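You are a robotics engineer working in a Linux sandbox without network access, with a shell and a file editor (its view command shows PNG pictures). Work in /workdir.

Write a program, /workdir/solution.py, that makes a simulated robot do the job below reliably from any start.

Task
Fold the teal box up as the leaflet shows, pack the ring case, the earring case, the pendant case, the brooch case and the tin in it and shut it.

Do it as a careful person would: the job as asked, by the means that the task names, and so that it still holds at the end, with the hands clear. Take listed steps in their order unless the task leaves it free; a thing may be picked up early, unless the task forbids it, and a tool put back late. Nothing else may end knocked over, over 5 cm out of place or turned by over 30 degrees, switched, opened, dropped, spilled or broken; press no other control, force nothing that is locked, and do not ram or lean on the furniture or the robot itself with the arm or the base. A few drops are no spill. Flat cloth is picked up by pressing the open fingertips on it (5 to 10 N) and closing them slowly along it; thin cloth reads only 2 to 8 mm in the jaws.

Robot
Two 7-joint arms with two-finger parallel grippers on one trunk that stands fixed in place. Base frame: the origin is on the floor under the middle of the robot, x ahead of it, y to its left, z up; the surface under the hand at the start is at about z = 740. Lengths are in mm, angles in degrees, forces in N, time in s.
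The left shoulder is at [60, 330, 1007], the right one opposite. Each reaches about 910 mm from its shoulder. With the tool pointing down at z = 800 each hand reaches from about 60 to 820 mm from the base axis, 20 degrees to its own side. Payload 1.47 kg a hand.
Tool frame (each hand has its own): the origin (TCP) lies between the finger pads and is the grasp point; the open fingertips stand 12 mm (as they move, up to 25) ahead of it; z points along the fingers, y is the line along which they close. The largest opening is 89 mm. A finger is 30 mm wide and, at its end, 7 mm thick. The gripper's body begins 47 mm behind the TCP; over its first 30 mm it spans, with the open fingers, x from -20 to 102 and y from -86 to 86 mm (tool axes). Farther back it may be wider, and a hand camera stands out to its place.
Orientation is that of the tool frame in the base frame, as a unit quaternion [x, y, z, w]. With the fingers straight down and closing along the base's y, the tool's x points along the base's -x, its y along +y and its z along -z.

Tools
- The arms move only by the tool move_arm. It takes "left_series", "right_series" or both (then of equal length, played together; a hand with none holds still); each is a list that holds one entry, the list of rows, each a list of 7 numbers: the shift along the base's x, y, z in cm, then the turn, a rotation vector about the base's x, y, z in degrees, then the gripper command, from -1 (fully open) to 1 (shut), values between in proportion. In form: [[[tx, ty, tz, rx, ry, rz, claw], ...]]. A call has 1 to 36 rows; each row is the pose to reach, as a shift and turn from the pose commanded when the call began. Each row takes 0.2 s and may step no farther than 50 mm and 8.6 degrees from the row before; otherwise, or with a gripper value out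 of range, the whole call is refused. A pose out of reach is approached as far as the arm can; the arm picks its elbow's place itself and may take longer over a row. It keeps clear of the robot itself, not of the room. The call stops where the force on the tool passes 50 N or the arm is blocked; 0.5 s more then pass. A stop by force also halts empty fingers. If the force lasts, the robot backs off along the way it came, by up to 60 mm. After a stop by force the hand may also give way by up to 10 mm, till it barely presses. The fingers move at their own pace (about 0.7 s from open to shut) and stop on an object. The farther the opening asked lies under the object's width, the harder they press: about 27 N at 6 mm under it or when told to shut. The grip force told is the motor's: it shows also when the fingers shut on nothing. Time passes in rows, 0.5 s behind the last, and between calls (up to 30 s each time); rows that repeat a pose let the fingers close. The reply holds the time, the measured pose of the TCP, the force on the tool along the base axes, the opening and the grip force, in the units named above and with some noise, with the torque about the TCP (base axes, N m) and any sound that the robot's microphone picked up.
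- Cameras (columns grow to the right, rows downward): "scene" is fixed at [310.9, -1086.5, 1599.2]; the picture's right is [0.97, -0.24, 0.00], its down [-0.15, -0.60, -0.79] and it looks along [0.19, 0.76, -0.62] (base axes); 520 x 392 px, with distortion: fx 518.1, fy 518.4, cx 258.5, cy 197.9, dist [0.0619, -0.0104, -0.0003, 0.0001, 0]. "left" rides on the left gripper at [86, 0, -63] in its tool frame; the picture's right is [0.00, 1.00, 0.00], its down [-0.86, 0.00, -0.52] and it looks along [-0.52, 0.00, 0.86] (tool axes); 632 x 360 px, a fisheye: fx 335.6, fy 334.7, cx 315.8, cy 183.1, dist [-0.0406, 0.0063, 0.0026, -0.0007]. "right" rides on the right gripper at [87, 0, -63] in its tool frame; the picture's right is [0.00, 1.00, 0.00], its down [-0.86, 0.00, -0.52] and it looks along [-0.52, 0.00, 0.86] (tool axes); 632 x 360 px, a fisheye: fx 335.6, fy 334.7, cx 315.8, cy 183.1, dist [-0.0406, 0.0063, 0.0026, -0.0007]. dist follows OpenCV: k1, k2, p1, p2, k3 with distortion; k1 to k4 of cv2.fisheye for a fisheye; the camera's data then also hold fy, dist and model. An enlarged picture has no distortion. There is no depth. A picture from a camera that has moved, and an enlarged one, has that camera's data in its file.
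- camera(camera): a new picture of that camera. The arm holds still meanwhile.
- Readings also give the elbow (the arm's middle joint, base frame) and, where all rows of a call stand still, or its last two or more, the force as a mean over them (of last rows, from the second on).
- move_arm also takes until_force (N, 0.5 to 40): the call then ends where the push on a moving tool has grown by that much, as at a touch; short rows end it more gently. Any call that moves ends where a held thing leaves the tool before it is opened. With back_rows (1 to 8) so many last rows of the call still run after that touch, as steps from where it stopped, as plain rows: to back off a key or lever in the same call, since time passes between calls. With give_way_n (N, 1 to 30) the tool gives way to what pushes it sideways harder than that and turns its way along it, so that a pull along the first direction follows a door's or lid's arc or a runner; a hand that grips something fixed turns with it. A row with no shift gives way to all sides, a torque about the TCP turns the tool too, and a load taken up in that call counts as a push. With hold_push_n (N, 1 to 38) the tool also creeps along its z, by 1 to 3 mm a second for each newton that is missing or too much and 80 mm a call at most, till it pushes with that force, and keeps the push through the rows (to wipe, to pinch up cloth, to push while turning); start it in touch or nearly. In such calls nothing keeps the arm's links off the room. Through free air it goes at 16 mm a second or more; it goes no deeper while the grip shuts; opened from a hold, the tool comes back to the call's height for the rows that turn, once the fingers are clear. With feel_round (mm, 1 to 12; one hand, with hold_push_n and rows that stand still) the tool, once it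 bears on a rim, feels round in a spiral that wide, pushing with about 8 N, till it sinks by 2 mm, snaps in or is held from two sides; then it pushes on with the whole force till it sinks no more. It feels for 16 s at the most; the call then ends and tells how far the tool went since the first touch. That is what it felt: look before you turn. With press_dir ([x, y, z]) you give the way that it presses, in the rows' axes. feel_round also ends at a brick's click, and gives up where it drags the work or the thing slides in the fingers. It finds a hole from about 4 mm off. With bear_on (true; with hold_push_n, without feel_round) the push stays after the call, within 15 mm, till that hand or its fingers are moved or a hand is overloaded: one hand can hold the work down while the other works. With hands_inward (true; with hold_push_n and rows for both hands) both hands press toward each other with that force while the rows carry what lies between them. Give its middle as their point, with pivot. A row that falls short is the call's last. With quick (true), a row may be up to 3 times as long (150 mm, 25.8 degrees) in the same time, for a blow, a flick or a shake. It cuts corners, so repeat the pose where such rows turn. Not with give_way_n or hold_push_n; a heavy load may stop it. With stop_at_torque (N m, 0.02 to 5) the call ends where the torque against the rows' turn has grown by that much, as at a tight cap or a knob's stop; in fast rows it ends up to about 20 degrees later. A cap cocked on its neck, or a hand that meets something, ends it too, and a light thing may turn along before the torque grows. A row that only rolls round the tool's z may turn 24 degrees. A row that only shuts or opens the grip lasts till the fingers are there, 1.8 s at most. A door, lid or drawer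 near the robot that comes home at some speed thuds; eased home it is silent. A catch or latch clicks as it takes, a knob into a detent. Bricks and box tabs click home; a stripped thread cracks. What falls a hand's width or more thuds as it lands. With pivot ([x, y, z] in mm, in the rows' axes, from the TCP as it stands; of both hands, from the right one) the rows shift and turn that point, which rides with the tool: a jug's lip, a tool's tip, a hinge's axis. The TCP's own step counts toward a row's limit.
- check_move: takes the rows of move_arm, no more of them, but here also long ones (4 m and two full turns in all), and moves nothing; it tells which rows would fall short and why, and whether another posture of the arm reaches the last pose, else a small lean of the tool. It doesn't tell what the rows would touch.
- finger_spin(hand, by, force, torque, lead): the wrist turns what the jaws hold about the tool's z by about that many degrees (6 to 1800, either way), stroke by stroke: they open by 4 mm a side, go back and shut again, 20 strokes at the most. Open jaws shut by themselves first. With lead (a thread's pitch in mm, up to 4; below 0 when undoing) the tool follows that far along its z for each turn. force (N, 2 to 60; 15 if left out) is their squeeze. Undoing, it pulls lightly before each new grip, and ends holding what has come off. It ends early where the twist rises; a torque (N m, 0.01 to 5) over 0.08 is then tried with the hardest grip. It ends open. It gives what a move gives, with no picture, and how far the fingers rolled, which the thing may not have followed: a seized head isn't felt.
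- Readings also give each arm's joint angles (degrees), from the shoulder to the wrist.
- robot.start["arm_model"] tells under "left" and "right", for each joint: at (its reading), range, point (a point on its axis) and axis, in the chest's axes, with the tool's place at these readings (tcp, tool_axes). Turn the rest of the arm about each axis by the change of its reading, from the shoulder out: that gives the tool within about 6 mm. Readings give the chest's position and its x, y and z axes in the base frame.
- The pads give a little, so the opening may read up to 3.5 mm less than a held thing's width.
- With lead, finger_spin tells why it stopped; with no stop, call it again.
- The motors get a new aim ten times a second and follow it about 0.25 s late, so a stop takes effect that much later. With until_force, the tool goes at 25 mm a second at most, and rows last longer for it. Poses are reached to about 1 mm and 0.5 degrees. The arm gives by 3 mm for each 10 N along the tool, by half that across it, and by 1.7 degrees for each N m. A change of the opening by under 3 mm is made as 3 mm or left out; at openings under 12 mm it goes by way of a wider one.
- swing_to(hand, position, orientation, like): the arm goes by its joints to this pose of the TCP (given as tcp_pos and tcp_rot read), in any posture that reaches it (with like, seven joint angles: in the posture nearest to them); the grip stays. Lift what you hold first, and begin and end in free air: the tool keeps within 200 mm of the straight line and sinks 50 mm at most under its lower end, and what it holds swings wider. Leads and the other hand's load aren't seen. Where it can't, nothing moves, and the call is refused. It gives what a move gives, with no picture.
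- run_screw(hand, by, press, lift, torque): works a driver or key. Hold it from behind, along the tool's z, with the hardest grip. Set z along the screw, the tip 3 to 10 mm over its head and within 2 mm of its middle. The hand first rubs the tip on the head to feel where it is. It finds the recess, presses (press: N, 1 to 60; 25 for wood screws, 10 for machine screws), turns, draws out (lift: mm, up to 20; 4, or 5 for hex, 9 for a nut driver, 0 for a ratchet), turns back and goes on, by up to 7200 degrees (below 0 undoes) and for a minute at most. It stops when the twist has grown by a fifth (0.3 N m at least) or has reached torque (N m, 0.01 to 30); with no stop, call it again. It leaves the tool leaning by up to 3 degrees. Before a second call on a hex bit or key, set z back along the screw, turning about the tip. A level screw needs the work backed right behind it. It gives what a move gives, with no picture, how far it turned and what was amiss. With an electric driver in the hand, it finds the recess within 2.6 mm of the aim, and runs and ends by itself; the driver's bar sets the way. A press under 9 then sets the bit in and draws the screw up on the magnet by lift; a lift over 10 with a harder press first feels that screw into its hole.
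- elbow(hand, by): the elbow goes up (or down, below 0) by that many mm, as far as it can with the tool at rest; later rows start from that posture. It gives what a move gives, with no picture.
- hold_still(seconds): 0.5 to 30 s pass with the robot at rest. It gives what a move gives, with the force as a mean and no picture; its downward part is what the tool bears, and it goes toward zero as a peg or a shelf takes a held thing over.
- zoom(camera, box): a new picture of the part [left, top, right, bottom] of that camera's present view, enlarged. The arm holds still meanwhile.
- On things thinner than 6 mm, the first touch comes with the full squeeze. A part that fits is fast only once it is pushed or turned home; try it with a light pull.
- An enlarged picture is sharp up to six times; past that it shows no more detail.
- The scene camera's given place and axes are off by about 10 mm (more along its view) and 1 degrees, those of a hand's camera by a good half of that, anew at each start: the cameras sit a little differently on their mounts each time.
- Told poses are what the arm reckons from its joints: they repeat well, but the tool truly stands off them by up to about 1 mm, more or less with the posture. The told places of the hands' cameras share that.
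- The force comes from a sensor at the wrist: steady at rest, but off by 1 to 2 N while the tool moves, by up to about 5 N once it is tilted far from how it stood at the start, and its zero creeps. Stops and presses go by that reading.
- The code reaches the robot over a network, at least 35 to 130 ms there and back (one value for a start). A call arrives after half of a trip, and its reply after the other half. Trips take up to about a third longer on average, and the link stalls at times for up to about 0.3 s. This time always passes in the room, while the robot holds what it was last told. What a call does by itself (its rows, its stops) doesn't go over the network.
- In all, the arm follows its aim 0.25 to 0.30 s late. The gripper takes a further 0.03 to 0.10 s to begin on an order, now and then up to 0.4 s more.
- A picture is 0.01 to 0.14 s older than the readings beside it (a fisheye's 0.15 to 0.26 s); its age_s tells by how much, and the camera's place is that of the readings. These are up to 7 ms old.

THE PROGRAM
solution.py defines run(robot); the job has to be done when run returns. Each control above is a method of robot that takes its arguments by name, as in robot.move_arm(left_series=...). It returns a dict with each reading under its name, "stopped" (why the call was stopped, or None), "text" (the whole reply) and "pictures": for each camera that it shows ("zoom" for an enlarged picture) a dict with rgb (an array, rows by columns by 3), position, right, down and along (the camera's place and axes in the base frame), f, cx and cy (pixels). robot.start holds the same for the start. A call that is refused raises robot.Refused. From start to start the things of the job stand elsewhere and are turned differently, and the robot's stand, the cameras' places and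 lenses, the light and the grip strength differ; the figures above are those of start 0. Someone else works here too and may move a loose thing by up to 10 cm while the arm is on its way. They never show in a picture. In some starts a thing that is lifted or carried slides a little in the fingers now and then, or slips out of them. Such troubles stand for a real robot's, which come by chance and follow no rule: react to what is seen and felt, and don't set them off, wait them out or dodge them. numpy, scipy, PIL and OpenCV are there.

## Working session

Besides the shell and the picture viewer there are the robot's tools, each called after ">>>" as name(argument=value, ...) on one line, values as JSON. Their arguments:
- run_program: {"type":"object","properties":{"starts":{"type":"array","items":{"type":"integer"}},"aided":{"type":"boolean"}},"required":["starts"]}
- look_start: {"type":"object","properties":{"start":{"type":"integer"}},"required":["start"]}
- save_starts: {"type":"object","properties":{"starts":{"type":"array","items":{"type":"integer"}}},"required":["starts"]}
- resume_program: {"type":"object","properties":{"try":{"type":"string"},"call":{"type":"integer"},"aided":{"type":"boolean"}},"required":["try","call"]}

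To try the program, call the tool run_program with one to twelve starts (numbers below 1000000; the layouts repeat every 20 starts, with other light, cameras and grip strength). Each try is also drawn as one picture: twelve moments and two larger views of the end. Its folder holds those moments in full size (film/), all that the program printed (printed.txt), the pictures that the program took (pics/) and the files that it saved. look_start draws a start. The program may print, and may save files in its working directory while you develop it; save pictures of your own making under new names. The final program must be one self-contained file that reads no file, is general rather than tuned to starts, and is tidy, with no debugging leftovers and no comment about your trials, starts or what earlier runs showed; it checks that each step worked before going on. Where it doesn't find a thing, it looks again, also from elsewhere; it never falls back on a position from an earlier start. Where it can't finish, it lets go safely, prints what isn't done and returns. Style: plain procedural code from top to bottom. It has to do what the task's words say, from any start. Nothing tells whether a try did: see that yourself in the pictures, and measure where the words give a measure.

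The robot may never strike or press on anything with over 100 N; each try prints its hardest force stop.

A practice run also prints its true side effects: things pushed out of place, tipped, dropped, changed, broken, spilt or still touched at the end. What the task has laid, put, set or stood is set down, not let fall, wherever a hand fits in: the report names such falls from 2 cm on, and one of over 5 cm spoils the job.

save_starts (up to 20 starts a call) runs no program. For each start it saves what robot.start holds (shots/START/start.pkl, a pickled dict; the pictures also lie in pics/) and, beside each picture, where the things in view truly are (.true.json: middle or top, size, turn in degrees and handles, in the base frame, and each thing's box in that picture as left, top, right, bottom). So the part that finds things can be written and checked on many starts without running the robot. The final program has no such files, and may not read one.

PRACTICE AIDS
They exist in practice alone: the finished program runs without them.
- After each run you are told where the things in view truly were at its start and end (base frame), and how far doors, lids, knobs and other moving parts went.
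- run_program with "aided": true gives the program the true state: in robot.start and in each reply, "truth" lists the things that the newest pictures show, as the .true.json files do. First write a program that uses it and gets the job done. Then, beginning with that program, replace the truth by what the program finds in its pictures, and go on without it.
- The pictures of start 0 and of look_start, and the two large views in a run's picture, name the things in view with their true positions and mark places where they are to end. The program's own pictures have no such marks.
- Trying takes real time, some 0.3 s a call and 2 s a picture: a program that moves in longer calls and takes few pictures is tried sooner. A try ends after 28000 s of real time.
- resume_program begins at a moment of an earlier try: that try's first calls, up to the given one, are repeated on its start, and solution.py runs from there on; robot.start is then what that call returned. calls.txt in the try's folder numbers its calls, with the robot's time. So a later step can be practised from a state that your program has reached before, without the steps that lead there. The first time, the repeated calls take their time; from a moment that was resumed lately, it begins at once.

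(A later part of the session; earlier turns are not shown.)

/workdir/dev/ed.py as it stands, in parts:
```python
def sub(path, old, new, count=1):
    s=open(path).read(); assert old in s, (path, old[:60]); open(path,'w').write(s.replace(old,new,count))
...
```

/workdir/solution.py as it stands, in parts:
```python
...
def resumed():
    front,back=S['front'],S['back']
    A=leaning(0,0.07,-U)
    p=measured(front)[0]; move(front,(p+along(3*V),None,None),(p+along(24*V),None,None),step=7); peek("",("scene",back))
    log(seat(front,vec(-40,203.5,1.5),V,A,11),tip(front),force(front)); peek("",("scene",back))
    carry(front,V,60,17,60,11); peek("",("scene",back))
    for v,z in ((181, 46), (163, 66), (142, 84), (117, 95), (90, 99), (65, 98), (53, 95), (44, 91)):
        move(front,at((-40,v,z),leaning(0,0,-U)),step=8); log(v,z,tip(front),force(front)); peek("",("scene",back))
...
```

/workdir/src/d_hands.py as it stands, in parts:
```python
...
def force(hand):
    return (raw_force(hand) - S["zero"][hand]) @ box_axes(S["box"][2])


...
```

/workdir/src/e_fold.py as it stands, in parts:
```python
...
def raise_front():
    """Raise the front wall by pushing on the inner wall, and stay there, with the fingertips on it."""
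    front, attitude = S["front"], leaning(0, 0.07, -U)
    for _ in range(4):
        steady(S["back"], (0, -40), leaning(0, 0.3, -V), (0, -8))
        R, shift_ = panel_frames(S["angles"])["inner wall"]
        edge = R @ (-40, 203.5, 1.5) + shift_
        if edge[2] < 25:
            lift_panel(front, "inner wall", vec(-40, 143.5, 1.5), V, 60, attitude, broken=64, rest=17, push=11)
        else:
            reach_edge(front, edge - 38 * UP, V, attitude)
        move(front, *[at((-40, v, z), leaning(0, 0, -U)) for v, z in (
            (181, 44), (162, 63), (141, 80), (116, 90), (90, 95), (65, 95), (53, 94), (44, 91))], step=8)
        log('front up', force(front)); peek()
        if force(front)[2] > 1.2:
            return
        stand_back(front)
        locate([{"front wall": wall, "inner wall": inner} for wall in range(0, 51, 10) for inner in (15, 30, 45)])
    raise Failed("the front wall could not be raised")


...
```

```bash
cd /workdir; cat dev/B dev/ed.py dev/S; cat dev/hook.py
```

```text
#!/bin/bash
# dev/B [run call 'python body of resumed()']...
cd /workdir; cat src/*.py dev/hook.py > solution.py
if [ -n "$1" ]; then python3 - "$@" <<'P' >> solution.py
import sys,glob,zlib,base64,pickle,re,os
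a=sys.argv[1:]
print("import zlib,base64\nRESUMES=[]")
for run,call,body in zip(a[::3],a[1::3],a[2::3]):
    d=sorted(glob.glob(f'/workdir/runs/{run}*'))[0]; call=int(call)
    n=max(k for k in (int(re.findall(r'(\d+)\.pkl',f)[0]) for f in glob.glob(d+'/state*.pkl')) if k<=call)
    S=pickle.load(open(f'{d}/state{n}.pkl','rb'))
    if n!=call:
        with open(d+'/rec.pkl','rb') as f:
            while True:
                r=pickle.load(f)
                if r['n']==call+1: S.update(r['state'],aim=r['aim']); break
    S.setdefault('colours',{k:k for k in S['sizes']})
    print(f"def resumed():\n    front,back=S['front'],S['back']")
    for l in body.split('\n'): print('    '+l)
    print(f"RESUMES.append((zlib.decompress(base64.b64decode({base64.b64encode(zlib.compress(pickle.dumps(S)))!r})),{call},resumed))")
P
fi
python3 dev/undef.py
def sub(path, old, new, count=1):
    s=open(path).read(); assert old in s, (path, old[:60]); open(path,'w').write(s.replace(old,new,count))
def between(path, a, b, new):
    s=open(path).read(); i=s.index(a); j=s.index(b,i) if b else len(s); open(path,'w').write(s[:i]+new+s[j:])
A,B,C,D,E,F,G=['/workdir/src/'+n+'.py' for n in 'a_core b_box c_vision d_hands e_fold f_pack g_run'.split()]
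#!/bin/bash
# dev/S run 'from pattern' ['to pattern'] [cols]: compact log section
/workdir/dev/L $1 300 | sed -n "/$2/,/${3:-MARK end}/p" | grep -v '^    share' | sed 's/ [fn]fe=90\(\/90\)\?//g;s/array//;s/np.float64//;s/  */ /g' | cut -c1-${4:-150}


# ======== dev harness
import pickle as _pk, copy as _cp, traceback as _tb, os as _os
np.set_printoptions(suppress=True,linewidth=200,precision=1)
def log(*a):
    with open('log.txt','a') as f: f.write(' '.join(f'{x:.1f}' if isinstance(x,float) else str(x) for x in a)+'\n')
_command=command; _N=[0]; _T={}; TRUST=True
def command(name,**kw):
    aim=dict(S['aim']); r=_command(name,**kw); _N[0]+=1
    rec=dict(n=_N[0],name=name,kw=kw,aim=aim,reply=r,state=_cp.deepcopy({k:v for k,v in S.items() if k in('box','angles','mount','mirror','front','back','items','zero','sizes','load','stand','packed','colours')}))
    if name not in('camera','zoom'): rec['reply']={k:v for k,v in r.items() if k!='pictures'}
    else: _T.update({t['name']:t for t in r.get('truth') or []})
    with open('rec.pkl','ab') as f: _pk.dump(rec,f)
    if r.get('stopped') or 'heard' in r['text'] or 'out of reach' in r['text']: log('   call',_N[0],'t',r['time'],(r.get('stopped') or '')[:60],[l[:150] for l in r['text'].split('\n') if 'heard' in l or 'out of reach' in l])
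    return r
def tname(n,mirror):
    n=n.replace('far','left' if mirror>0 else 'right').replace('near','right' if mirror>0 else 'left').replace('wing','lid wing')
    return 'teal box '+('lid flap' if n=='flap' else n)
def true_state(T,mirror):
    ang={n:T[tname(n,mirror)]['now'] for n in list(PANELS)[1:] if tname(n,mirror) in T}
    b=T.get('teal box')
    if not b: return None,ang
    A=[(0,0)];Bp=[b['centre'][:2]]
    for n,p in {'front wall':(0,81.5),'back wall':(0,-81.5),'far side':(101.5,0),'near side':(-101.5,0),'lid':(0,-139.6),'flap':(0,-292.7)}.items():
        t=T.get(tname(n,mirror))
        if t and (n not in('lid','flap') or abs(ang.get('back wall',9))+abs(ang.get('lid',9))<4): A.append((p[0],p[1]*mirror));Bp.append(t['pivot'][:2])
    if len(A)<3: return vec(*b['centre'][:2],wrap(2*b['yaw'])/2),ang
    A=np.array(A)@[1,1j];Bp=np.array(Bp)@[1,1j]; r=np.sum((Bp-Bp.mean())*np.conj(A-A.mean())); r/=abs(r); o=Bp.mean()-r*A.mean()
    return vec(o.real,o.imag,np.degrees(np.angle(r))),ang
def _ab(n): return ''.join(w[0] for w in n.split())+('w' if n=='near wing' or n=='far wing' else '')
def peek(tag='',cams=('scene',)):
    if not AIDED: return
    _T.clear()
    for c in cams: command('camera',camera=c)
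    p,a=true_state(_T,S['mirror'])
    log('      T',tag,' '.join(f'{_ab(n)}={v:.0f}' for n,v in a.items() if abs(v)>.9),(to_box(vec(*p[:2],TABLE))[:2],round(p[2]-S['box'][2],1),_T['teal box']['tilt']) if p is not None else '')
_locate=locate
def locate(*a,**k):
    _T.clear(); old=dict(S['angles']); v=_locate(*a,**k)
    if AIDED:
        p,ang=true_state(_T,S['mirror'])
        log('  LOC',_N[0],S['box'],'err',S['box']-p if p is not None else None,' '.join(f"{_ab(n)}={t:.0f}/{S['angles'][n]:.0f}" for n,t in ang.items() if abs(t)>.9 or S['angles'][n]))
        if not TRUST:
            if p is not None: S['box']=p
            S['angles']={**old,**{n:(t if abs(t)>3 else 0.0) for n,t in ang.items()}}
    return v
def mark(tag):
    log('MARK',tag,'call',_N[0],'t',S['reply']['time'],*[np.round(S['reply'][h+'_joint angles']).astype(int).tolist() for h in SIDE])
    with open(f'state{_N[0]}.pkl','wb') as f: _pk.dump({k:v for k,v in S.items() if k not in('robot','reply')},f)
def _marked(f):
    def g(*a,**k):
        mark(f.__name__+' '+' '.join(x for x in a if isinstance(x,str))); return f(*a,**k)
    return g
for _n in 'fold_sides fold_ears fold_front_wall lock_front fold_back_wall slide_box fold_side fold_ear tuck_ear pinch_flap pull_up raise_back fold_wing fold_flap pack_things pack shut fold_lid give_up'.split():
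    if _n in globals(): globals()[_n]=_marked(globals()[_n])
_find_items=find_items
def find_items(views,names,*a,**k):
    f=_find_items(views,names,*a,**k)
    for n in f:
        if AIDED and n in _T: log('      err',n,S['items'][n][:2]-_T[n]['centre'][:2],round(wrap(4*(S['items'][n][2]-_T[n]['yaw']))/4,1),'z',_T[n]['centre'][2],'tilt',_T[n].get('tilt'),'box',to_box(vec(*_T[n]['centre']))[:2])
    return f
def print(*a):
    import builtins; builtins.print(*a); log('PRINT',*a)
_run=run
def run(robot):
    global AIDED
    AIDED='truth' in robot.start
    try:
        if 'RESUMES' in globals():
            S.update(robot=robot,reply=robot.start,heard='')
            if 'left_tcp_pos' not in robot.start: _command('hold_still',seconds=.5)
            blob,_N[0],body=min(RESUMES,key=lambda r:sum(np.linalg.norm(_pk.loads(r[0])['aim'][h][0]-measured(h)[0]) for h in SIDE))
            S.update(_pk.loads(blob)); body()
        else: _run(robot)
    except Exception: log(_tb.format_exc()[-700:])
    mark('end')
```

```bash
cd /workdir; python3 - <<'P'
exec(open('dev/ed.py').read())
sub(E,"(181, 44), (162, 63), (141, 80), (116, 90), (90, 95), (65, 95), (53, 94), (44, 91))","(181, 46), (163, 66), (142, 84), (117, 95), (90, 99), (65, 98), (53, 95), (44, 91))")
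sub(E,"if force(front)[2] > 1.2:\n            return\n        stand_back","if np.linalg.norm(force(front)[1:]) > 0.9:\n            return\n        stand_back")
P
cat src/f_pack.py; dev/B 058_start38 258 'raise_front()
roll_front()
lock_front()'; ls runs | tail -5
```

```text
# ---------------------------------------------------------------- packing
# A grasp is the hand, its axes, the width between the jaws and the fingertips' place from the thing's foot.

SLOTS = {"ring case": (-63, 26, 1), "earring case": (0, 28, 1), "pendant case": (39, -39, 0),
         "brooch case": (-48, -38, 0), "tin": (63, 26, 1)}      # u, v, and which of these the jaws close along
FREE_FLOOR = vec((-89, -76), (89, 58))
BITE = 13                   # how far below a thing's top the fingertips reach


def rectangle(x0, x1, y0, y1, z):
    return rim([(x0, y0), (x1, y0), (x1, y1), (x0, y1)], 7) * (1, 1, 0) + (0, 0, z)


def hand_points(gap):
    """Points on the hand's outside, in its own axes from between the fingertips."""
    half = np.vstack([rectangle(-15, 15, gap / 2, gap / 2 + out, -back)
                      for out, back in ((7, 0), (14, 10), (14, 26), (14, 43), (28, 52), (41, 60))]
                     + [rectangle(-37, 37, 0, 55, -64), rectangle(75, 112, 0, 25, -62), rectangle(-45, 45, 0, 45, -150)])
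    return np.vstack([half, half * (1, -1, 1)])


def clearance(points, name):
    """For each set of points, how far it keeps from the box's walls, the clutter and all things but this one."""
    blocks = [(*S["items"][item], S["sizes"][item], ground_under(S["items"][item])) for item in S["items"].keys() - {name}]
    for panel, (R, shift_) in panel_frames(S["angles"]).items():
        corners = RIMS[panel] @ R.T + shift_
        low, high = corners.min(axis=0) - CARD / 2, corners.max(axis=0) + CARD / 2
        if high[2] > 10:
            blocks.append((*to_base((low + high) / 2)[:2], S["box"][2], (*(high - low)[:2], high[2]), TABLE))
    room = on_map(room_round(S["clutter"]), points, 99) + np.maximum(points[..., 2] - TABLE - 30, 0) / 2
    for x, y, yaw, size, floor in blocks:
        offset = (points[..., 0] - x + 1j * (points[..., 1] - y)) / complex(*cs(yaw))
        room = np.minimum(room, np.maximum.reduce([abs(offset.real) - size[0] / 2, abs(offset.imag) - size[1] / 2,
                                                   points[..., 2] - floor - size[2]]))
    return room.min(axis=-1)


def grasp_cost(name, feet, grasp):
    """How hard it is to have this grasp with the thing's foot at each of these points."""
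    hand, axes, width, offset = grasp
    room = clearance((feet + offset)[:, None] + hand_points(width + 16) @ axes.T, name)
    position = feet + offset - 25 * axes[:, 2]
    return (30 * np.maximum(3 - room, 0) + 2 * np.maximum(10 - room, 0) + abs(wrist_roll(hand, position, axes)) / 40
            + 3 * np.maximum(strain(hand, position, axes), strain(hand, position + 130 * UP, axes)))


def foot(name):
    return vec(*S["items"][name][:2], ground_under(S["items"][name]))


def fits_slot(name, grasp):
    return grasp[1][2, 2] < -0.999 and grasp[2] == S["sizes"][name][SLOTS[name][2]]


def hand_for(name):
    return "left" if S["items"][name][1] > 0 else "right"


def choose_grasp(name):
    """The best way to take a thing, if possible one that also sets it into the box, and its cost."""
    hand, yaw, size = hand_for(name), S["items"][name][2], S["sizes"][name]
    options = []
    for spin in range(0, 360, 30 if name == "tin" else 90):
        for lean in (0, 14, 28, 42):
            camera, slant = heading(yaw + spin), cs(lean)[1]
            axes = frame(slant * camera - cs(lean)[0] * UP, camera)
            grasp = hand, axes, size[spin % 180 == 0], 6 * slant * camera + max(size[2] - BITE, 5 + 15 * slant) * UP
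            cost = grasp_cost(name, foot(name)[None], grasp)[0] + lean / 3 + 25 * (not fits_slot(name, grasp))
            options.append((cost + 3 * abs(axes - S["aim"][hand][1]).max(), grasp))
    cost, grasp = min(options, key=lambda option: option[0])
    log('  grasp', name, hand, 'cost', cost, 'fingers', grasp[1][:, 2] * 100, 'camera', bearing(grasp[1][:, 0]), grasp[2])
    return cost, grasp


def grasp_pose(place, grasp, above, gap):
    _, axes, width, offset = grasp
    return place + offset + above * UP - finger_length(width) * axes[:, 2], axes, gap


def holding(grasp):
    return abs(opening(grasp[0]) - grasp[2] + 1) < 5


def search_item(name):
    """Look for a thing all over the table; it may have fallen on its side."""
    for height in (1080, 1020):
        if find_items(survey(height), [name], 1.2, fallen=True):
            return
    raise Failed(f"the {name} was not found")


def pick(name):
    """Take a thing off the table. Returns the grasp, or None if it is not in the fingers."""
    for _ in range(5):
        hand, axes, width, _ = grasp = choose_grasp(name)[1]
        stand_back(other(hand))
        travel(hand, grasp_pose(foot(name), grasp, 80, width + 16))
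        before = foot(name)
        views = [look(hand)]
        if not find_items(views, [name], 0.55, reach=150):
            return None
        S["clutter"] &= grow(table_map(views, "wood") == 0, 1)
        grasp = choose_grasp(name)[1]
        if grasp[0] == hand and np.linalg.norm(foot(name) - before) < 15 and abs(grasp[1] - axes).max() < 0.22:
            break
    else:
        return None
    move(hand, grasp_pose(foot(name), grasp, 45, width + 16))
    tare(hand)
    if move(hand, grasp_pose(foot(name), grasp, 0, None), step=5, until_force=6):
        set_gap(hand, width - 8)
        log('  gripped', opening(hand), force(hand))
        if holding(grasp) and shift(hand, 30 * UP) and holding(grasp):
            S["carried"] = name, grasp
            return grasp
        move(hand, grasp_pose(foot(name), grasp, 1, None), step=5, until_force=6)
        set_gap(hand, width + 16)
    shift(hand, 90 * UP)
    return None


def carry_over(place, grasp):
    """Carry the thing steadily to above that place, just high enough to clear the walls."""
    hand = grasp[0]
    (p0, R0, _), (p1, R1, _) = S["aim"][hand], grasp_pose(place, grasp, 78, None)
    spin = wrist_roll(hand, p1, R1) - wrist_roll(hand, p0, R0)
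    spin += wrap(bearing(R1[:, 0]) - bearing(R0[:, 0]) - spin)
    middle = (p0 + p1) / 2 - (abs(p1[0] - p0[0]) / 4, 0, 0)
    move(hand, (vec(*p0[:2], p1[2]), None, None), (vec(*middle[:2], p1[2]), turn(spin / 2 * UP) @ R0, None), (p1, R1, None), step=22)


def set_down(name, place, grasp, early=14):
    """Set the thing down there. Returns False if it slipped out, or met something more than early above its place."""
    hand, axes, width, _ = grasp
    if holding(grasp):
        carry_over(place, grasp)
    if holding(grasp):
        tare(hand)
        move(hand, grasp_pose(place, grasp, -1.5, None), step=5, until_force=6)
    off, kept = measured(hand)[0] - grasp_pose(place, grasp, 0, None)[0], holding(grasp)
    log('  set', name, tip(hand), off, opening(hand), force(hand))
    if kept and off[2] > early:
        shift(hand, (78 - off[2]) * UP)
        return False
    S["items"][name] = vec(*(place + off)[:2], bearing(axes[:, 0 if width == S["sizes"][name][1] else 1]))
    set_gap(hand, width + 5)
    del S["carried"]
    shift(hand, max(125 - off[2], 30) * UP)
    return kept


def free_spot(name, grasp):
    """A place on the table near the thing, with room all round and easy to reach."""
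    hand, spots = grasp[0], CELLS[::3, ::3].reshape(-1, 3)
    room = room_round(S["clutter"] | ~S["table"] | footprint() | item_cells(S["items"].keys() - {name}))
    cost = (np.linalg.norm(spots - foot(name), axis=1) / 25 + short_of(room, spots, 90)
            + short_of(room_round(S["clutter"]), spots, 135)
            + np.maximum(abs(stretch(hand, spots, -UP) - 470) - 130, 0) + np.maximum(-SIDE[hand] * spots[:, 1], 0))
    best = np.argsort(cost)[:150]
    return spots[best[np.argmin(cost[best] + grasp_cost(name, spots[best], grasp))]]


def free_slot(name, grasp):
    """The place nearest to the thing's slot where it and the fingers fit into the box, and the grasp turned for it."""
    (hand, _, width, offset), size = grasp, S["sizes"][name]
    depth = size[0] + size[1] - width
    points = np.vstack([hand_points(width + 5), *[rectangle(-k * depth / 2, k * depth / 2, -k * width / 2, k * width / 2, offset[2])
                                                  for k in (0.4, 1)]])
    options = []
    for closing, (camera, half) in enumerate(((V, (width / 2, depth / 2)), (U, (depth / 2, width / 2)))):
        spots = np.mgrid[-150:151:3, -120:121:3].reshape(2, -1).T + SLOTS[name][:2]
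        spots = spots[np.all((spots - half >= FREE_FLOOR[0]) & (spots + half <= FREE_FLOOR[1]), axis=1)]
        places = to_base(np.c_[spots, np.full(len(spots), CARD)])
        for way in (camera, -camera):
            axes = frame(-UP, along(way))
            room = clearance((places + offset)[:, None] + points @ axes.T, name)
            cost = (np.linalg.norm(spots - SLOTS[name][:2], axis=1) + 12 * np.maximum(4 - room, 0) + 40 * (closing != SLOTS[name][2])
                    + strain(hand, places + offset, axes) + abs(wrist_roll(hand, places, axes)) / 30)
            options.append((cost.min(), room[cost.argmin()], places[cost.argmin()], (hand, axes, width, offset)))
    _, room, place, grasp = min(options, key=lambda option: option[0])
    log('  slot', name, to_box(place), 'room', room)
    if room < -1:
        raise Failed(f"there is no room for the {name} in the box")
    return place, grasp


def overhang(name):
    """How far a thing reaches beyond the part of the floor that the lid's flap and wings leave free."""
    points = item_outline(name, S["sizes"][name])[0] * complex(*cs(S["items"][name][2]))
    placed = to_box(foot(name) + np.c_[points.real, points.imag, 0 * points.real])[:, :2]
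    return max((FREE_FLOOR[0] - placed).max(), (placed - FREE_FLOOR[1]).max())


def near(pose, other_pose):
    return np.linalg.norm((pose - other_pose)[:2]) < 12 and abs(wrap(4 * (pose[2] - other_pose[2]))) < 4 * 15


def put_aside():
    """Set what is in the fingers down on the table."""
    name, grasp = S["carried"]
    return set_down(name, free_spot(name, grasp), grasp, 30)


def drag(name):
    """With the fingertips on its top, slide a thing away from the box's walls."""
    hand, top = hand_for(name), to_box(foot(name)) + S["sizes"][name][2] * UP
    attitude = leaning(0, 0, U)
    stand_back(other(hand))
    travel(hand, at((*top[:2], HOVER), attitude))
    if not move(hand, at(top - 6 * UP, attitude), step=5, until_force=5):
        bear(hand, 7 * UP, 2)
        nudge(hand, 28 * unit((*(vec(*SLOTS[name][:2]) / 2 - top[:2]), 0)), step=5)
    let_go(hand)


def set_in_box(name, grasp):
    """Set the carried thing into its slot. Returns whether that went well."""
    for attempt in range(3):
        carry_over(*free_slot(name, grasp))
        find_items(locate(), S["packed"] if attempt else [], 0.7, reach=40)
        place, grasp = free_slot(name, grasp)
        if set_down(name, place, grasp):
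            return True
        if "carried" not in S:
            break
    return False


def pack(name):
    """Put a thing into its slot. One that lies awkwardly is first moved to a free spot; one that has
    fallen into the box is put right if the fingers get round it or if it is in the lid's way."""
    if name not in S["items"]:
        search_item(name)
    for _ in range(8):
        hemmed_in = overhang(name) < 30 and choose_grasp(name)[0] > 110
        if hemmed_in and overhang(name) < 5:
            return
        grasp = drag(name) if hemmed_in else pick(name)
        placed = grasp and fits_slot(name, grasp) and set_in_box(name, grasp)
        aside = "carried" in S and put_aside()
        if "carried" in S:
            raise Failed(f"there is nowhere to set the {name} down")
        pose = S["items"][name]
        if not ((placed or aside) and find_items([look(hand) for hand in SIDE], [name], 0.55, reach=150)):
            search_item(name)
        if placed and near(S["items"][name], pose):
            S["items"][name] = pose
            return
    raise Failed(f"the {name} could not be put into the box")


# ---------------------------------------------------------------- shutting

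BRACE = leaning(0, -1.2, U)
BACK_CREASE = vec(0, -81.5, 1.5)
LID_FOLDS = [{"back wall": wall, "lid": lid} for wall in (0, 15, 30, 50, 70, 88) for lid in (0, 20, 40, 55, 70, 80)]


def behind_lid(wall, lid, radius, away=0):
    """The back hand's fingertips at the lid's outer face, this far from its crease, with these folds."""
    angle, lean = wall + lid, np.clip(155 - wall - lid, 0, 35)
    point = BACK_CREASE + WALL * ray(-V, wall) + radius * ray(-V, angle) + (1.5 + away) * ray(-V, angle - 90)
    return at(point + 15 * ray(-V, -lean), leaning(0, np.tan(np.radians(lean)), -V))


def lift_lid():
    """Lift the lid and the back wall as one, by the corner where the flap stands up, till the fingertips get
    behind it. While they are caught on the corner they keep to its arc, since a push would buckle the lid."""
    hand, attitude = S["back"], leaning(0, -0.07, -V)
    for first in (0, 4, 4):
        length = BACK_CREASE[1] - FLAP_HINGE + 1.5
        reach_edge(hand, BACK_CREASE - (length + 30) * V, -V, attitude)
        free = 0
        if seat(hand, BACK_CREASE - length * V, -V, attitude, 6.5):
            centre = S["aim"][hand][0] - along(length * ray(-V, first))
            for angle in (10, 20, 31, 42, 50, 57, 63, 68, 72):
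                move(hand, (centre + along(length * ray(-V, angle)), None, None), step=20)
                push = force(hand) @ ray(-V, angle)
                log('  lift', angle, length, push, -force(hand) @ ray(-V, angle + 90)); peek()
                length += np.clip(0.6 * (push - 3), -0.5 if angle < 40 else -2.5, 2)
                free = free + 1 if push < 1.5 else 0
            if free >= 4:
                return
            move(hand, *[(centre + along((length + out) * ray(-V, angle)), None, None) for out, angle in (
                (25, 70), (60, 55), (75, 35))], step=20)
        let_go(hand)
        locate(LID_FOLDS)
    raise Failed("the fingers did not get behind the lid")


def sweep_lid():
    """Stand the back wall up, and then bring the lid over till its flap hangs above the front wall."""
    back, wall, lid = S["back"], S["angles"]["back wall"], S["angles"]["lid"]
    if wall + lid < 40:
        lift_lid()
        path = [(78, 0, 129), (90, 0, 128), (90, 15, 125), (90, 30, 110), (90, 45, 85), (90, 58, 62)]
    else:       # the lid is creased already, so push close to the back wall
        travel(back, behind_lid(wall, lid, 90, 70))
        path = [(wall, lid, 45, 15), *[(angle, min(lid, 58), 45) for angle in np.linspace(wall, 90, 4)]]
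    if not move(back, *[behind_lid(*step) for step in (*path, (90, 65, 55))], step=10, until_force=12):
        raise Failed("the lid caught on something")


def shut_lid():
    """Sweep the lid over, tuck its flap in behind the front wall, and press it home."""
    front, back = S["front"], S["back"]

    def on_flap(v, z):
        return at((0, v + 4.5, z - 5.4), BRACE)

    travel(front, at((0, 110, 130), BRACE))
    lower(front, at((0, 105, 32), BRACE))
    move(front, at((0, 88.5, 32), BRACE))
    sweep_lid()
    log('  over', force(back)); peek()
    move(front, on_flap(115, 40), on_flap(115, 130), on_flap(96, 130), on_flap(77, 108), on_flap(69, 100), on_flap(60, 95), step=10)
    log('  flap', force(front), force(back)); peek()
    for lid, v, z in ((69, 61, 86), (72, 62, 81), (75, 64, 78)):
        move_hands({back: [behind_lid(90, lid, 55)], front: [on_flap(v, z)]})
        log('  tuck', force(front), force(back)); peek()
    move(front, on_flap(90, 95), on_flap(90, 120))
    for lid in (80, 85, 89):
        move(back, behind_lid(90, lid, 55))
        log('  down', force(back)); peek()
        if force(back)[2] > 9:
            raise Failed("the lid caught on something")
    move(front, at((0, 62, 100), leaning(0, -0.6, U)))
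    tare(front)
    move(front, at((0, 62, 68), leaning(0, -0.6, U)), step=5, until_force=8)
    let_go(back)
    for load in (6, 16):
        bear(front, load * UP)
    log('  pressed', tip(front), force(front)); peek()
    if not 56 < tip(front)[2] < 67:
        raise Failed("the lid did not come down on the walls")


def shut():
    for _ in range(3):
        try:
            shut_lid()
            pressed = True
        except Failed as trouble:
            print(f"lid: {trouble}")
            pressed = False
        S["stand"] = {S["front"]: 150, S["back"]: 150 if pressed else 370}
        for hand in (S["front"], S["back"]):
            let_go(hand)
            shift(hand, along((V if hand == S["front"] else -V) * 40) + 40 * UP)
        clear_hands()
        S["angles"].update({"back wall": 88, "lid": 92, "flap": 90})
        locate(LID_FOLDS)
        if pressed and S["angles"]["back wall"] + S["angles"]["lid"] > 174:
            return
    raise Failed("the lid would not stay shut")
060_start31
061_start31
062_start38
063_start38
064_start38
```

>>> resume_program(try="058_start38", call=258, aided=true)

```text
start 38: the program ran to its end; ended at 540 s after 91 calls; force stops 0; side effects: order box is still touched; order box roll is still touched; order box inner is still touched; picture: runs/065_start38/film.png
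truly, at the start (base frame, mm): teal box middle [563.0, -13.0, 741.0], turned 159.0 degrees; ring case middle [548.0, 330.0, 756.0], turned 9.0 degrees; teal box inside top [563.0, -15.0, 743.0], turned 159.0 degrees; earring case middle [770.0, 236.0, 753.0], turned -135.0 degrees; pendant case middle [702.0, 402.0, 753.0], turned -87.0 degrees; brooch case middle [864.0, -341.0, 754.0], turned 76.0 degrees; tin middle [715.0, -340.0, 752.0], turned -104.0 degrees; teal box left lid wing middle [596.0, -261.0, 741.0], turned to 0.0 degrees (shut 90.0, open 0.0); teal box lid middle [486.0, -215.0, 741.0], turned to -0.0 degrees (shut 90.0, open 0.0); teal box left back ear middle [647.0, -161.0, 741.0], turned to 0.0 degrees (shut 90.0, open 0.0); teal box lid flap middle [450.0, -309.0, 741.0], turned to 0.0 degrees (shut 90.0, open 0.0); teal box back wall middle [524.0, -117.0, 741.0], turned to -0.0 degrees (shut 90.0, open 0.0); teal box right lid wing middle [373.0, -176.0, 741.0], turned to 0.0 degrees (shut 90.0, open 0.0); teal box right front ear middle [480.0, 134.0, 741.0], turned to -0.0 degrees (shut 90.0, open 0.0); teal box left side middle [685.0, -60.0, 741.0], turned to 0.0 degrees (shut 90.0, open 0.0); teal box right side middle [442.0, 34.0, 741.0], turned to 0.0 degrees (shut 90.0, open 0.0)
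truly, at the end (base frame, mm): teal box middle [528.0, 43.0, 741.0], turned 165.0 degrees; ring case middle [548.0, 330.0, 756.0], turned 9.0 degrees; earring case middle [770.0, 236.0, 753.0], turned -135.0 degrees; pendant case middle [702.0, 402.0, 753.0], turned -87.0 degrees; brooch case middle [864.0, -341.0, 754.0], turned 76.0 degrees; tin middle [715.0, -340.0, 752.0], turned -104.0 degrees; teal box front wall middle [550.0, 122.0, 771.0], turned to 90.2 degrees (shut 90.0, open 0.0); teal box inner wall middle [548.0, 116.0, 771.0], turned to 90.8 degrees (shut 90.0, open 0.0); teal box wall top middle [549.0, 118.0, 800.0], turned to 89.6 degrees (shut 90.0, open 0.0); teal box right front ear middle [479.0, 138.0, 771.0], turned to 90.0 degrees (shut 90.0, open 0.0); teal box back wall middle [499.0, -63.0, 741.0], turned to 0.0 degrees (shut 90.0, open 0.0); teal box left back ear middle [576.0, -57.0, 771.0], turned to 77.8 degrees (shut 90.0, open 0.0); teal box right back ear middle [435.0, -19.0, 771.0], turned to 76.8 degrees (shut 90.0, open 0.0); teal box left front ear middle [619.0, 100.0, 771.0], turned to 90.0 degrees (shut 90.0, open 0.0); teal box left side middle [626.0, 16.0, 771.0], turned to 89.2 degrees (shut 90.0, open 0.0); teal box right side middle [430.0, 70.0, 771.0], turned to 89.2 degrees (shut 90.0, open 0.0)
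truly, parts that move: teal box left lid wing turns from 90 (shut) to 0 (open) degrees: 0 at the start, 0 to 0 on the way, 0 at the end; teal box lid turns from 90 (shut) to 0 (open) degrees: -0 at the start, -0 to -0 on the way, -0 at the end; teal box left back ear turns from 90 (shut) to 0 (open) degrees: 0 at the start, 0 to 78 on the way, 77.8 at the end; teal box lid flap turns from 90 (shut) to 0 (open) degrees: 0 at the start, 0 to 0 on the way, 0 at the end; teal box back wall turns from 90 (shut) to 0 (open) degrees: -0 at the start, -0 to -0 on the way, 0 at the end; teal box right lid wing turns from 90 (shut) to 0 (open) degrees: 0 at the start, 0 to 0 on the way, 0 at the end; teal box right front ear turns from 90 (shut) to 0 (open) degrees: -0 at the start, -0 to 92.1 on the way, 90 at the end; teal box left side turns from 90 (shut) to 0 (open) degrees: 0 at the start, 0 to 89.2 on the way, 89.2 at the end
```

```bash
cd /workdir; dev/L 065 170 | grep -v '^    share' | cut -c1-170 | tail -60
```

```text
=== 065_start38
  carry 64 2.6 2.2 [-40.6 177.4  51.1]
  carry 60 3.3 2.6 [-40.2 182.1  33.7]
front up [0.4 2.5 1.3]
      T  fw=91 wt=12 iw=46 fs=80 ffe=92 fbe=78 ns=81 nfe=92 nbe=77 (array([-2. ,  1.1]), np.float64(0.3), 0)
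roll 40 80 [-39.7  67.5  81.1] 58.7 [-0.5 -0.6  3.5]
      T  fw=89 wt=15 iw=60 fs=80 ffe=90 fbe=78 ns=81 nfe=90 nbe=77 (array([-2. ,  1.1]), np.float64(0.3), 0)
roll 39 68 [-39.8  67.   68.9] 58.7 [ 0.2 -0.6  3.1]
      T  fw=88 wt=15 iw=76 fs=80 ffe=89 fbe=78 ns=81 nfe=89 nbe=77 (array([-2. ,  1.1]), np.float64(0.3), 0)
roll 40 57 [-40.   67.7  58.5] 58.7 [-0.2 -0.5  4.5]
      T  fw=88 wt=14 iw=89 fs=80 ffe=89 fbe=78 ns=81 nfe=89 nbe=77 (array([-2. ,  1.1]), np.float64(0.3), 0)
roll 43 49 [-39.8  65.9  52. ] 53.6 [-0.1 -1.8  7.9]
      T  fw=89 wt=10 iw=101 fs=81 ffe=89 fbe=78 ns=81 nfe=90 nbe=77 (array([-2. ,  1.1]), np.float64(0.3), 0)
roll 46 41 [-39.9  63.7  44.7] 45.4 [-1.1 -4.   7.8]
      T  fw=90 wt=12 iw=107 fs=82 ffe=90 fbe=78 ns=82 nfe=90 nbe=77 (array([-2.1,  1.3]), np.float64(0.5), 0)
roll 51 34 [-39.8  63.7  40.7] 39.6 [-4.9 -4.8 15.8]
      T  fw=90 wt=15 iw=111 fs=83 ffe=90 fbe=78 ns=83 nfe=90 nbe=77 (array([-2.1,  1.3]), np.float64(0.5), 0)
roll 57 28 [-39.6  66.   36.9] 35.3 [-8.  -5.1 20.8]
      T  fw=90 wt=20 iw=114 fs=84 ffe=90 fbe=78 ns=84 nfe=90 nbe=77 (array([-2.1,  1.3]), np.float64(0.5), 0)
roll 64 22 [-39.3  69.3  29.9] 29.2 [-7.7 -6.2 22. ]
      T  fw=90 wt=31 iw=116 fs=85 ffe=90 fbe=78 ns=85 nfe=90 nbe=77 (array([-2.1,  1.3]), np.float64(0.5), 0)
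roll 70 15 [-39.4  72.8  24.3] 21.6 [-8.7 -5.3 23.4]
      T  fw=90 wt=44 iw=117 fs=86 ffe=90 fbe=78 ns=86 nfe=90 nbe=77 (array([-2.1,  1.5]), np.float64(0.3), 0)
roll 73 8 [-38.7  77.   11. ] 13.0 [ 0.4 -2.   7.5]
      T  fw=90 wt=54 iw=121 fs=87 ffe=90 fbe=78 ns=87 nfe=90 nbe=77 (array([-2.1,  1.5]), np.float64(0.3), 0)
   call 308 t 492.9 stopped in row 3 (left hand): the held thing left the tool;  []
sink [-39.4  77.6   7.3] 13.0 [-0.3  1.1 -0.5]
sink [-39.4  77.6   7.3] 13.0 [0.  1.1 1.5]
sink [-39.4  77.5   6.3] 12.2 [-0.3  1.1  4. ]
sink [-39.5  77.5   5.4] 12.2 [-0.3  1.1  4.7]
sink [-39.3  77.8   3. ] 12.2 [0.1 1.4 4. ]
MARK lock_front  call 313 t 499.3 [69, 33, -45, 121, 36, 40, 164] [40, 28, -5, 119, 35, 22, 108]
   call 318 t 507.4 stopped in row 3 (left hand): the held thing left the tool;  []
   call 320 t 511.2 stopped in row 3 (left hand): the held thing left the tool;  []
press [-39.2  88.2  26.9] 15.1 [-1.5 -8.6  4.4]
      T  fw=90 wt=59 iw=121 fs=88 ffe=90 fbe=78 ns=88 nfe=90 nbe=77 (array([-2.5,  7.4]), np.float64(0.3), 0)
press [-37.7  88.7  18. ] 15.1 [-7.6 -8.8 18.4]
      T  fw=90 wt=62 iw=117 fs=88 ffe=90 fbe=78 ns=88 nfe=90 nbe=77 (array([-2.4,  7.8]), np.float64(0.3), 0)
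   call 334 t 526.4  ['heard: click, click']
press [-36.9  88.2  14.8] 14.8 [-2.3 -9.2 28. ]
      T  fw=90 wt=81 iw=99 fs=89 ffe=90 fbe=78 ns=89 nfe=90 nbe=77 (array([-2.4,  7.8]), np.float64(0.3), 0)
home [-36.6  87.9  14.2] 14.4 [-0.9 -0.7 29.6]
      T  fw=90 wt=84 iw=96 fs=89 ffe=90 fbe=78 ns=89 nfe=90 nbe=77 (array([-2.4,  7.8]), np.float64(0.3), 0)
home [-35.5  87.6  12.2] 14.0 [-0.3 -1.1 40.4]
      T  fw=90 wt=90 iw=91 fs=89 ffe=90 fbe=78 ns=89 nfe=90 nbe=77 (array([-2.4,  7.8]), np.float64(0.3), 0)
home [-36.1  87.6  13. ] 14.0 [-6.9 -0.2 34.8]
      T  fw=90 wt=90 iw=91 fs=89 ffe=90 fbe=78 ns=89 nfe=90 nbe=77 (array([-2.4,  7.8]), np.float64(0.3), 0)
MARK end call 349 t 540.2 [42, 60, -36, 68, 29, 98, 170] [38, 28, -4, 120, 36, 21, 107]
```

```bash
cd /workdir; cat /tmp/t10.py; ls /tmp/map2_* | wc -l; timeout 500 python3 /tmp/t10.py 2>&1 | tail -25
```

```text
exec(open('/workdir/dev/tv.py').read())
LOG=[]
def log(*a): LOG.append(a)
import os
for s in map(int,sys.argv[1:]):
    f=f'/tmp/map2_{s}.pkl'
    if os.path.exists(f): S.update(pickle.load(open(f,'rb')))
    else:
        Vs,T=survey(s); S.update(items={},sizes=dict(SIZES),packed=[]); map_table(Vs)
        S['front'],S['back']=list(SIDE)[::S['mirror']]
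        S['box0']=S['box']; S['box']=S['box1']=best_place(FRONT_WORK)
        S['angles'].update({n:90 for n in PANELS if 'side' in n or 'front' in n or n in('wall top','inner wall')}); S['angles'].update({'far back ear':98,'near back ear':98})
        S['box']=best_place(LID_WORK); S['angles'].update({'far wing':94,'near wing':94,'flap':66})
        pickle.dump(S,open(f,'wb'))
    S['aim']={h:(vec(400,0,900),frame(-UP,(0,SIDE[h],0)),0) for h in SIDE}
    o=[]; t0=time.time()
    for n in SLOTS:
        g=choose_grasp(n)[1]; c=LOG[-1][4]; t=f"{n[:3]} c{c:.0f}"
        k=0
        while not fits_slot(n,g) and k<2:
            sp=free_spot(n,g); t+=f" L{np.degrees(np.arccos(-g[1][2,2])):.0f} w{g[2]}>{np.linalg.norm(sp-foot(n)):.0f}mm c{grasp_cost(n,sp[None],g)[0]:.0f}"
            S['items'][n]=vec(*sp[:2],S['items'][n][2]); g=choose_grasp(n)[1]; t+=f"/{LOG[-1][4]:.0f}"; k+=1
        p,g2=free_slot(n,g); d=to_box(p)[:2]-SLOTS[n][:2]
        st=strain(g2[0],p+g2[3]+25*UP,g2[1])
        if np.abs(d).max()>.1 or LOG[-1][-1]<3 or st>0: t+=f" slot{d.round()} r{LOG[-1][-1]:.0f} s{st:.0f}"
        S['items'][n]=vec(*p[:2],bearing(g2[1][:,0 if g2[2]==S['sizes'][n][1] else 1])); o.append(t)
    print(s,S['box0'].round(),S['box1'].round(),S['box'].round(),'\n    ',' | '.join(o),f'{time.time()-t0:.0f}s',flush=True)
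20
```

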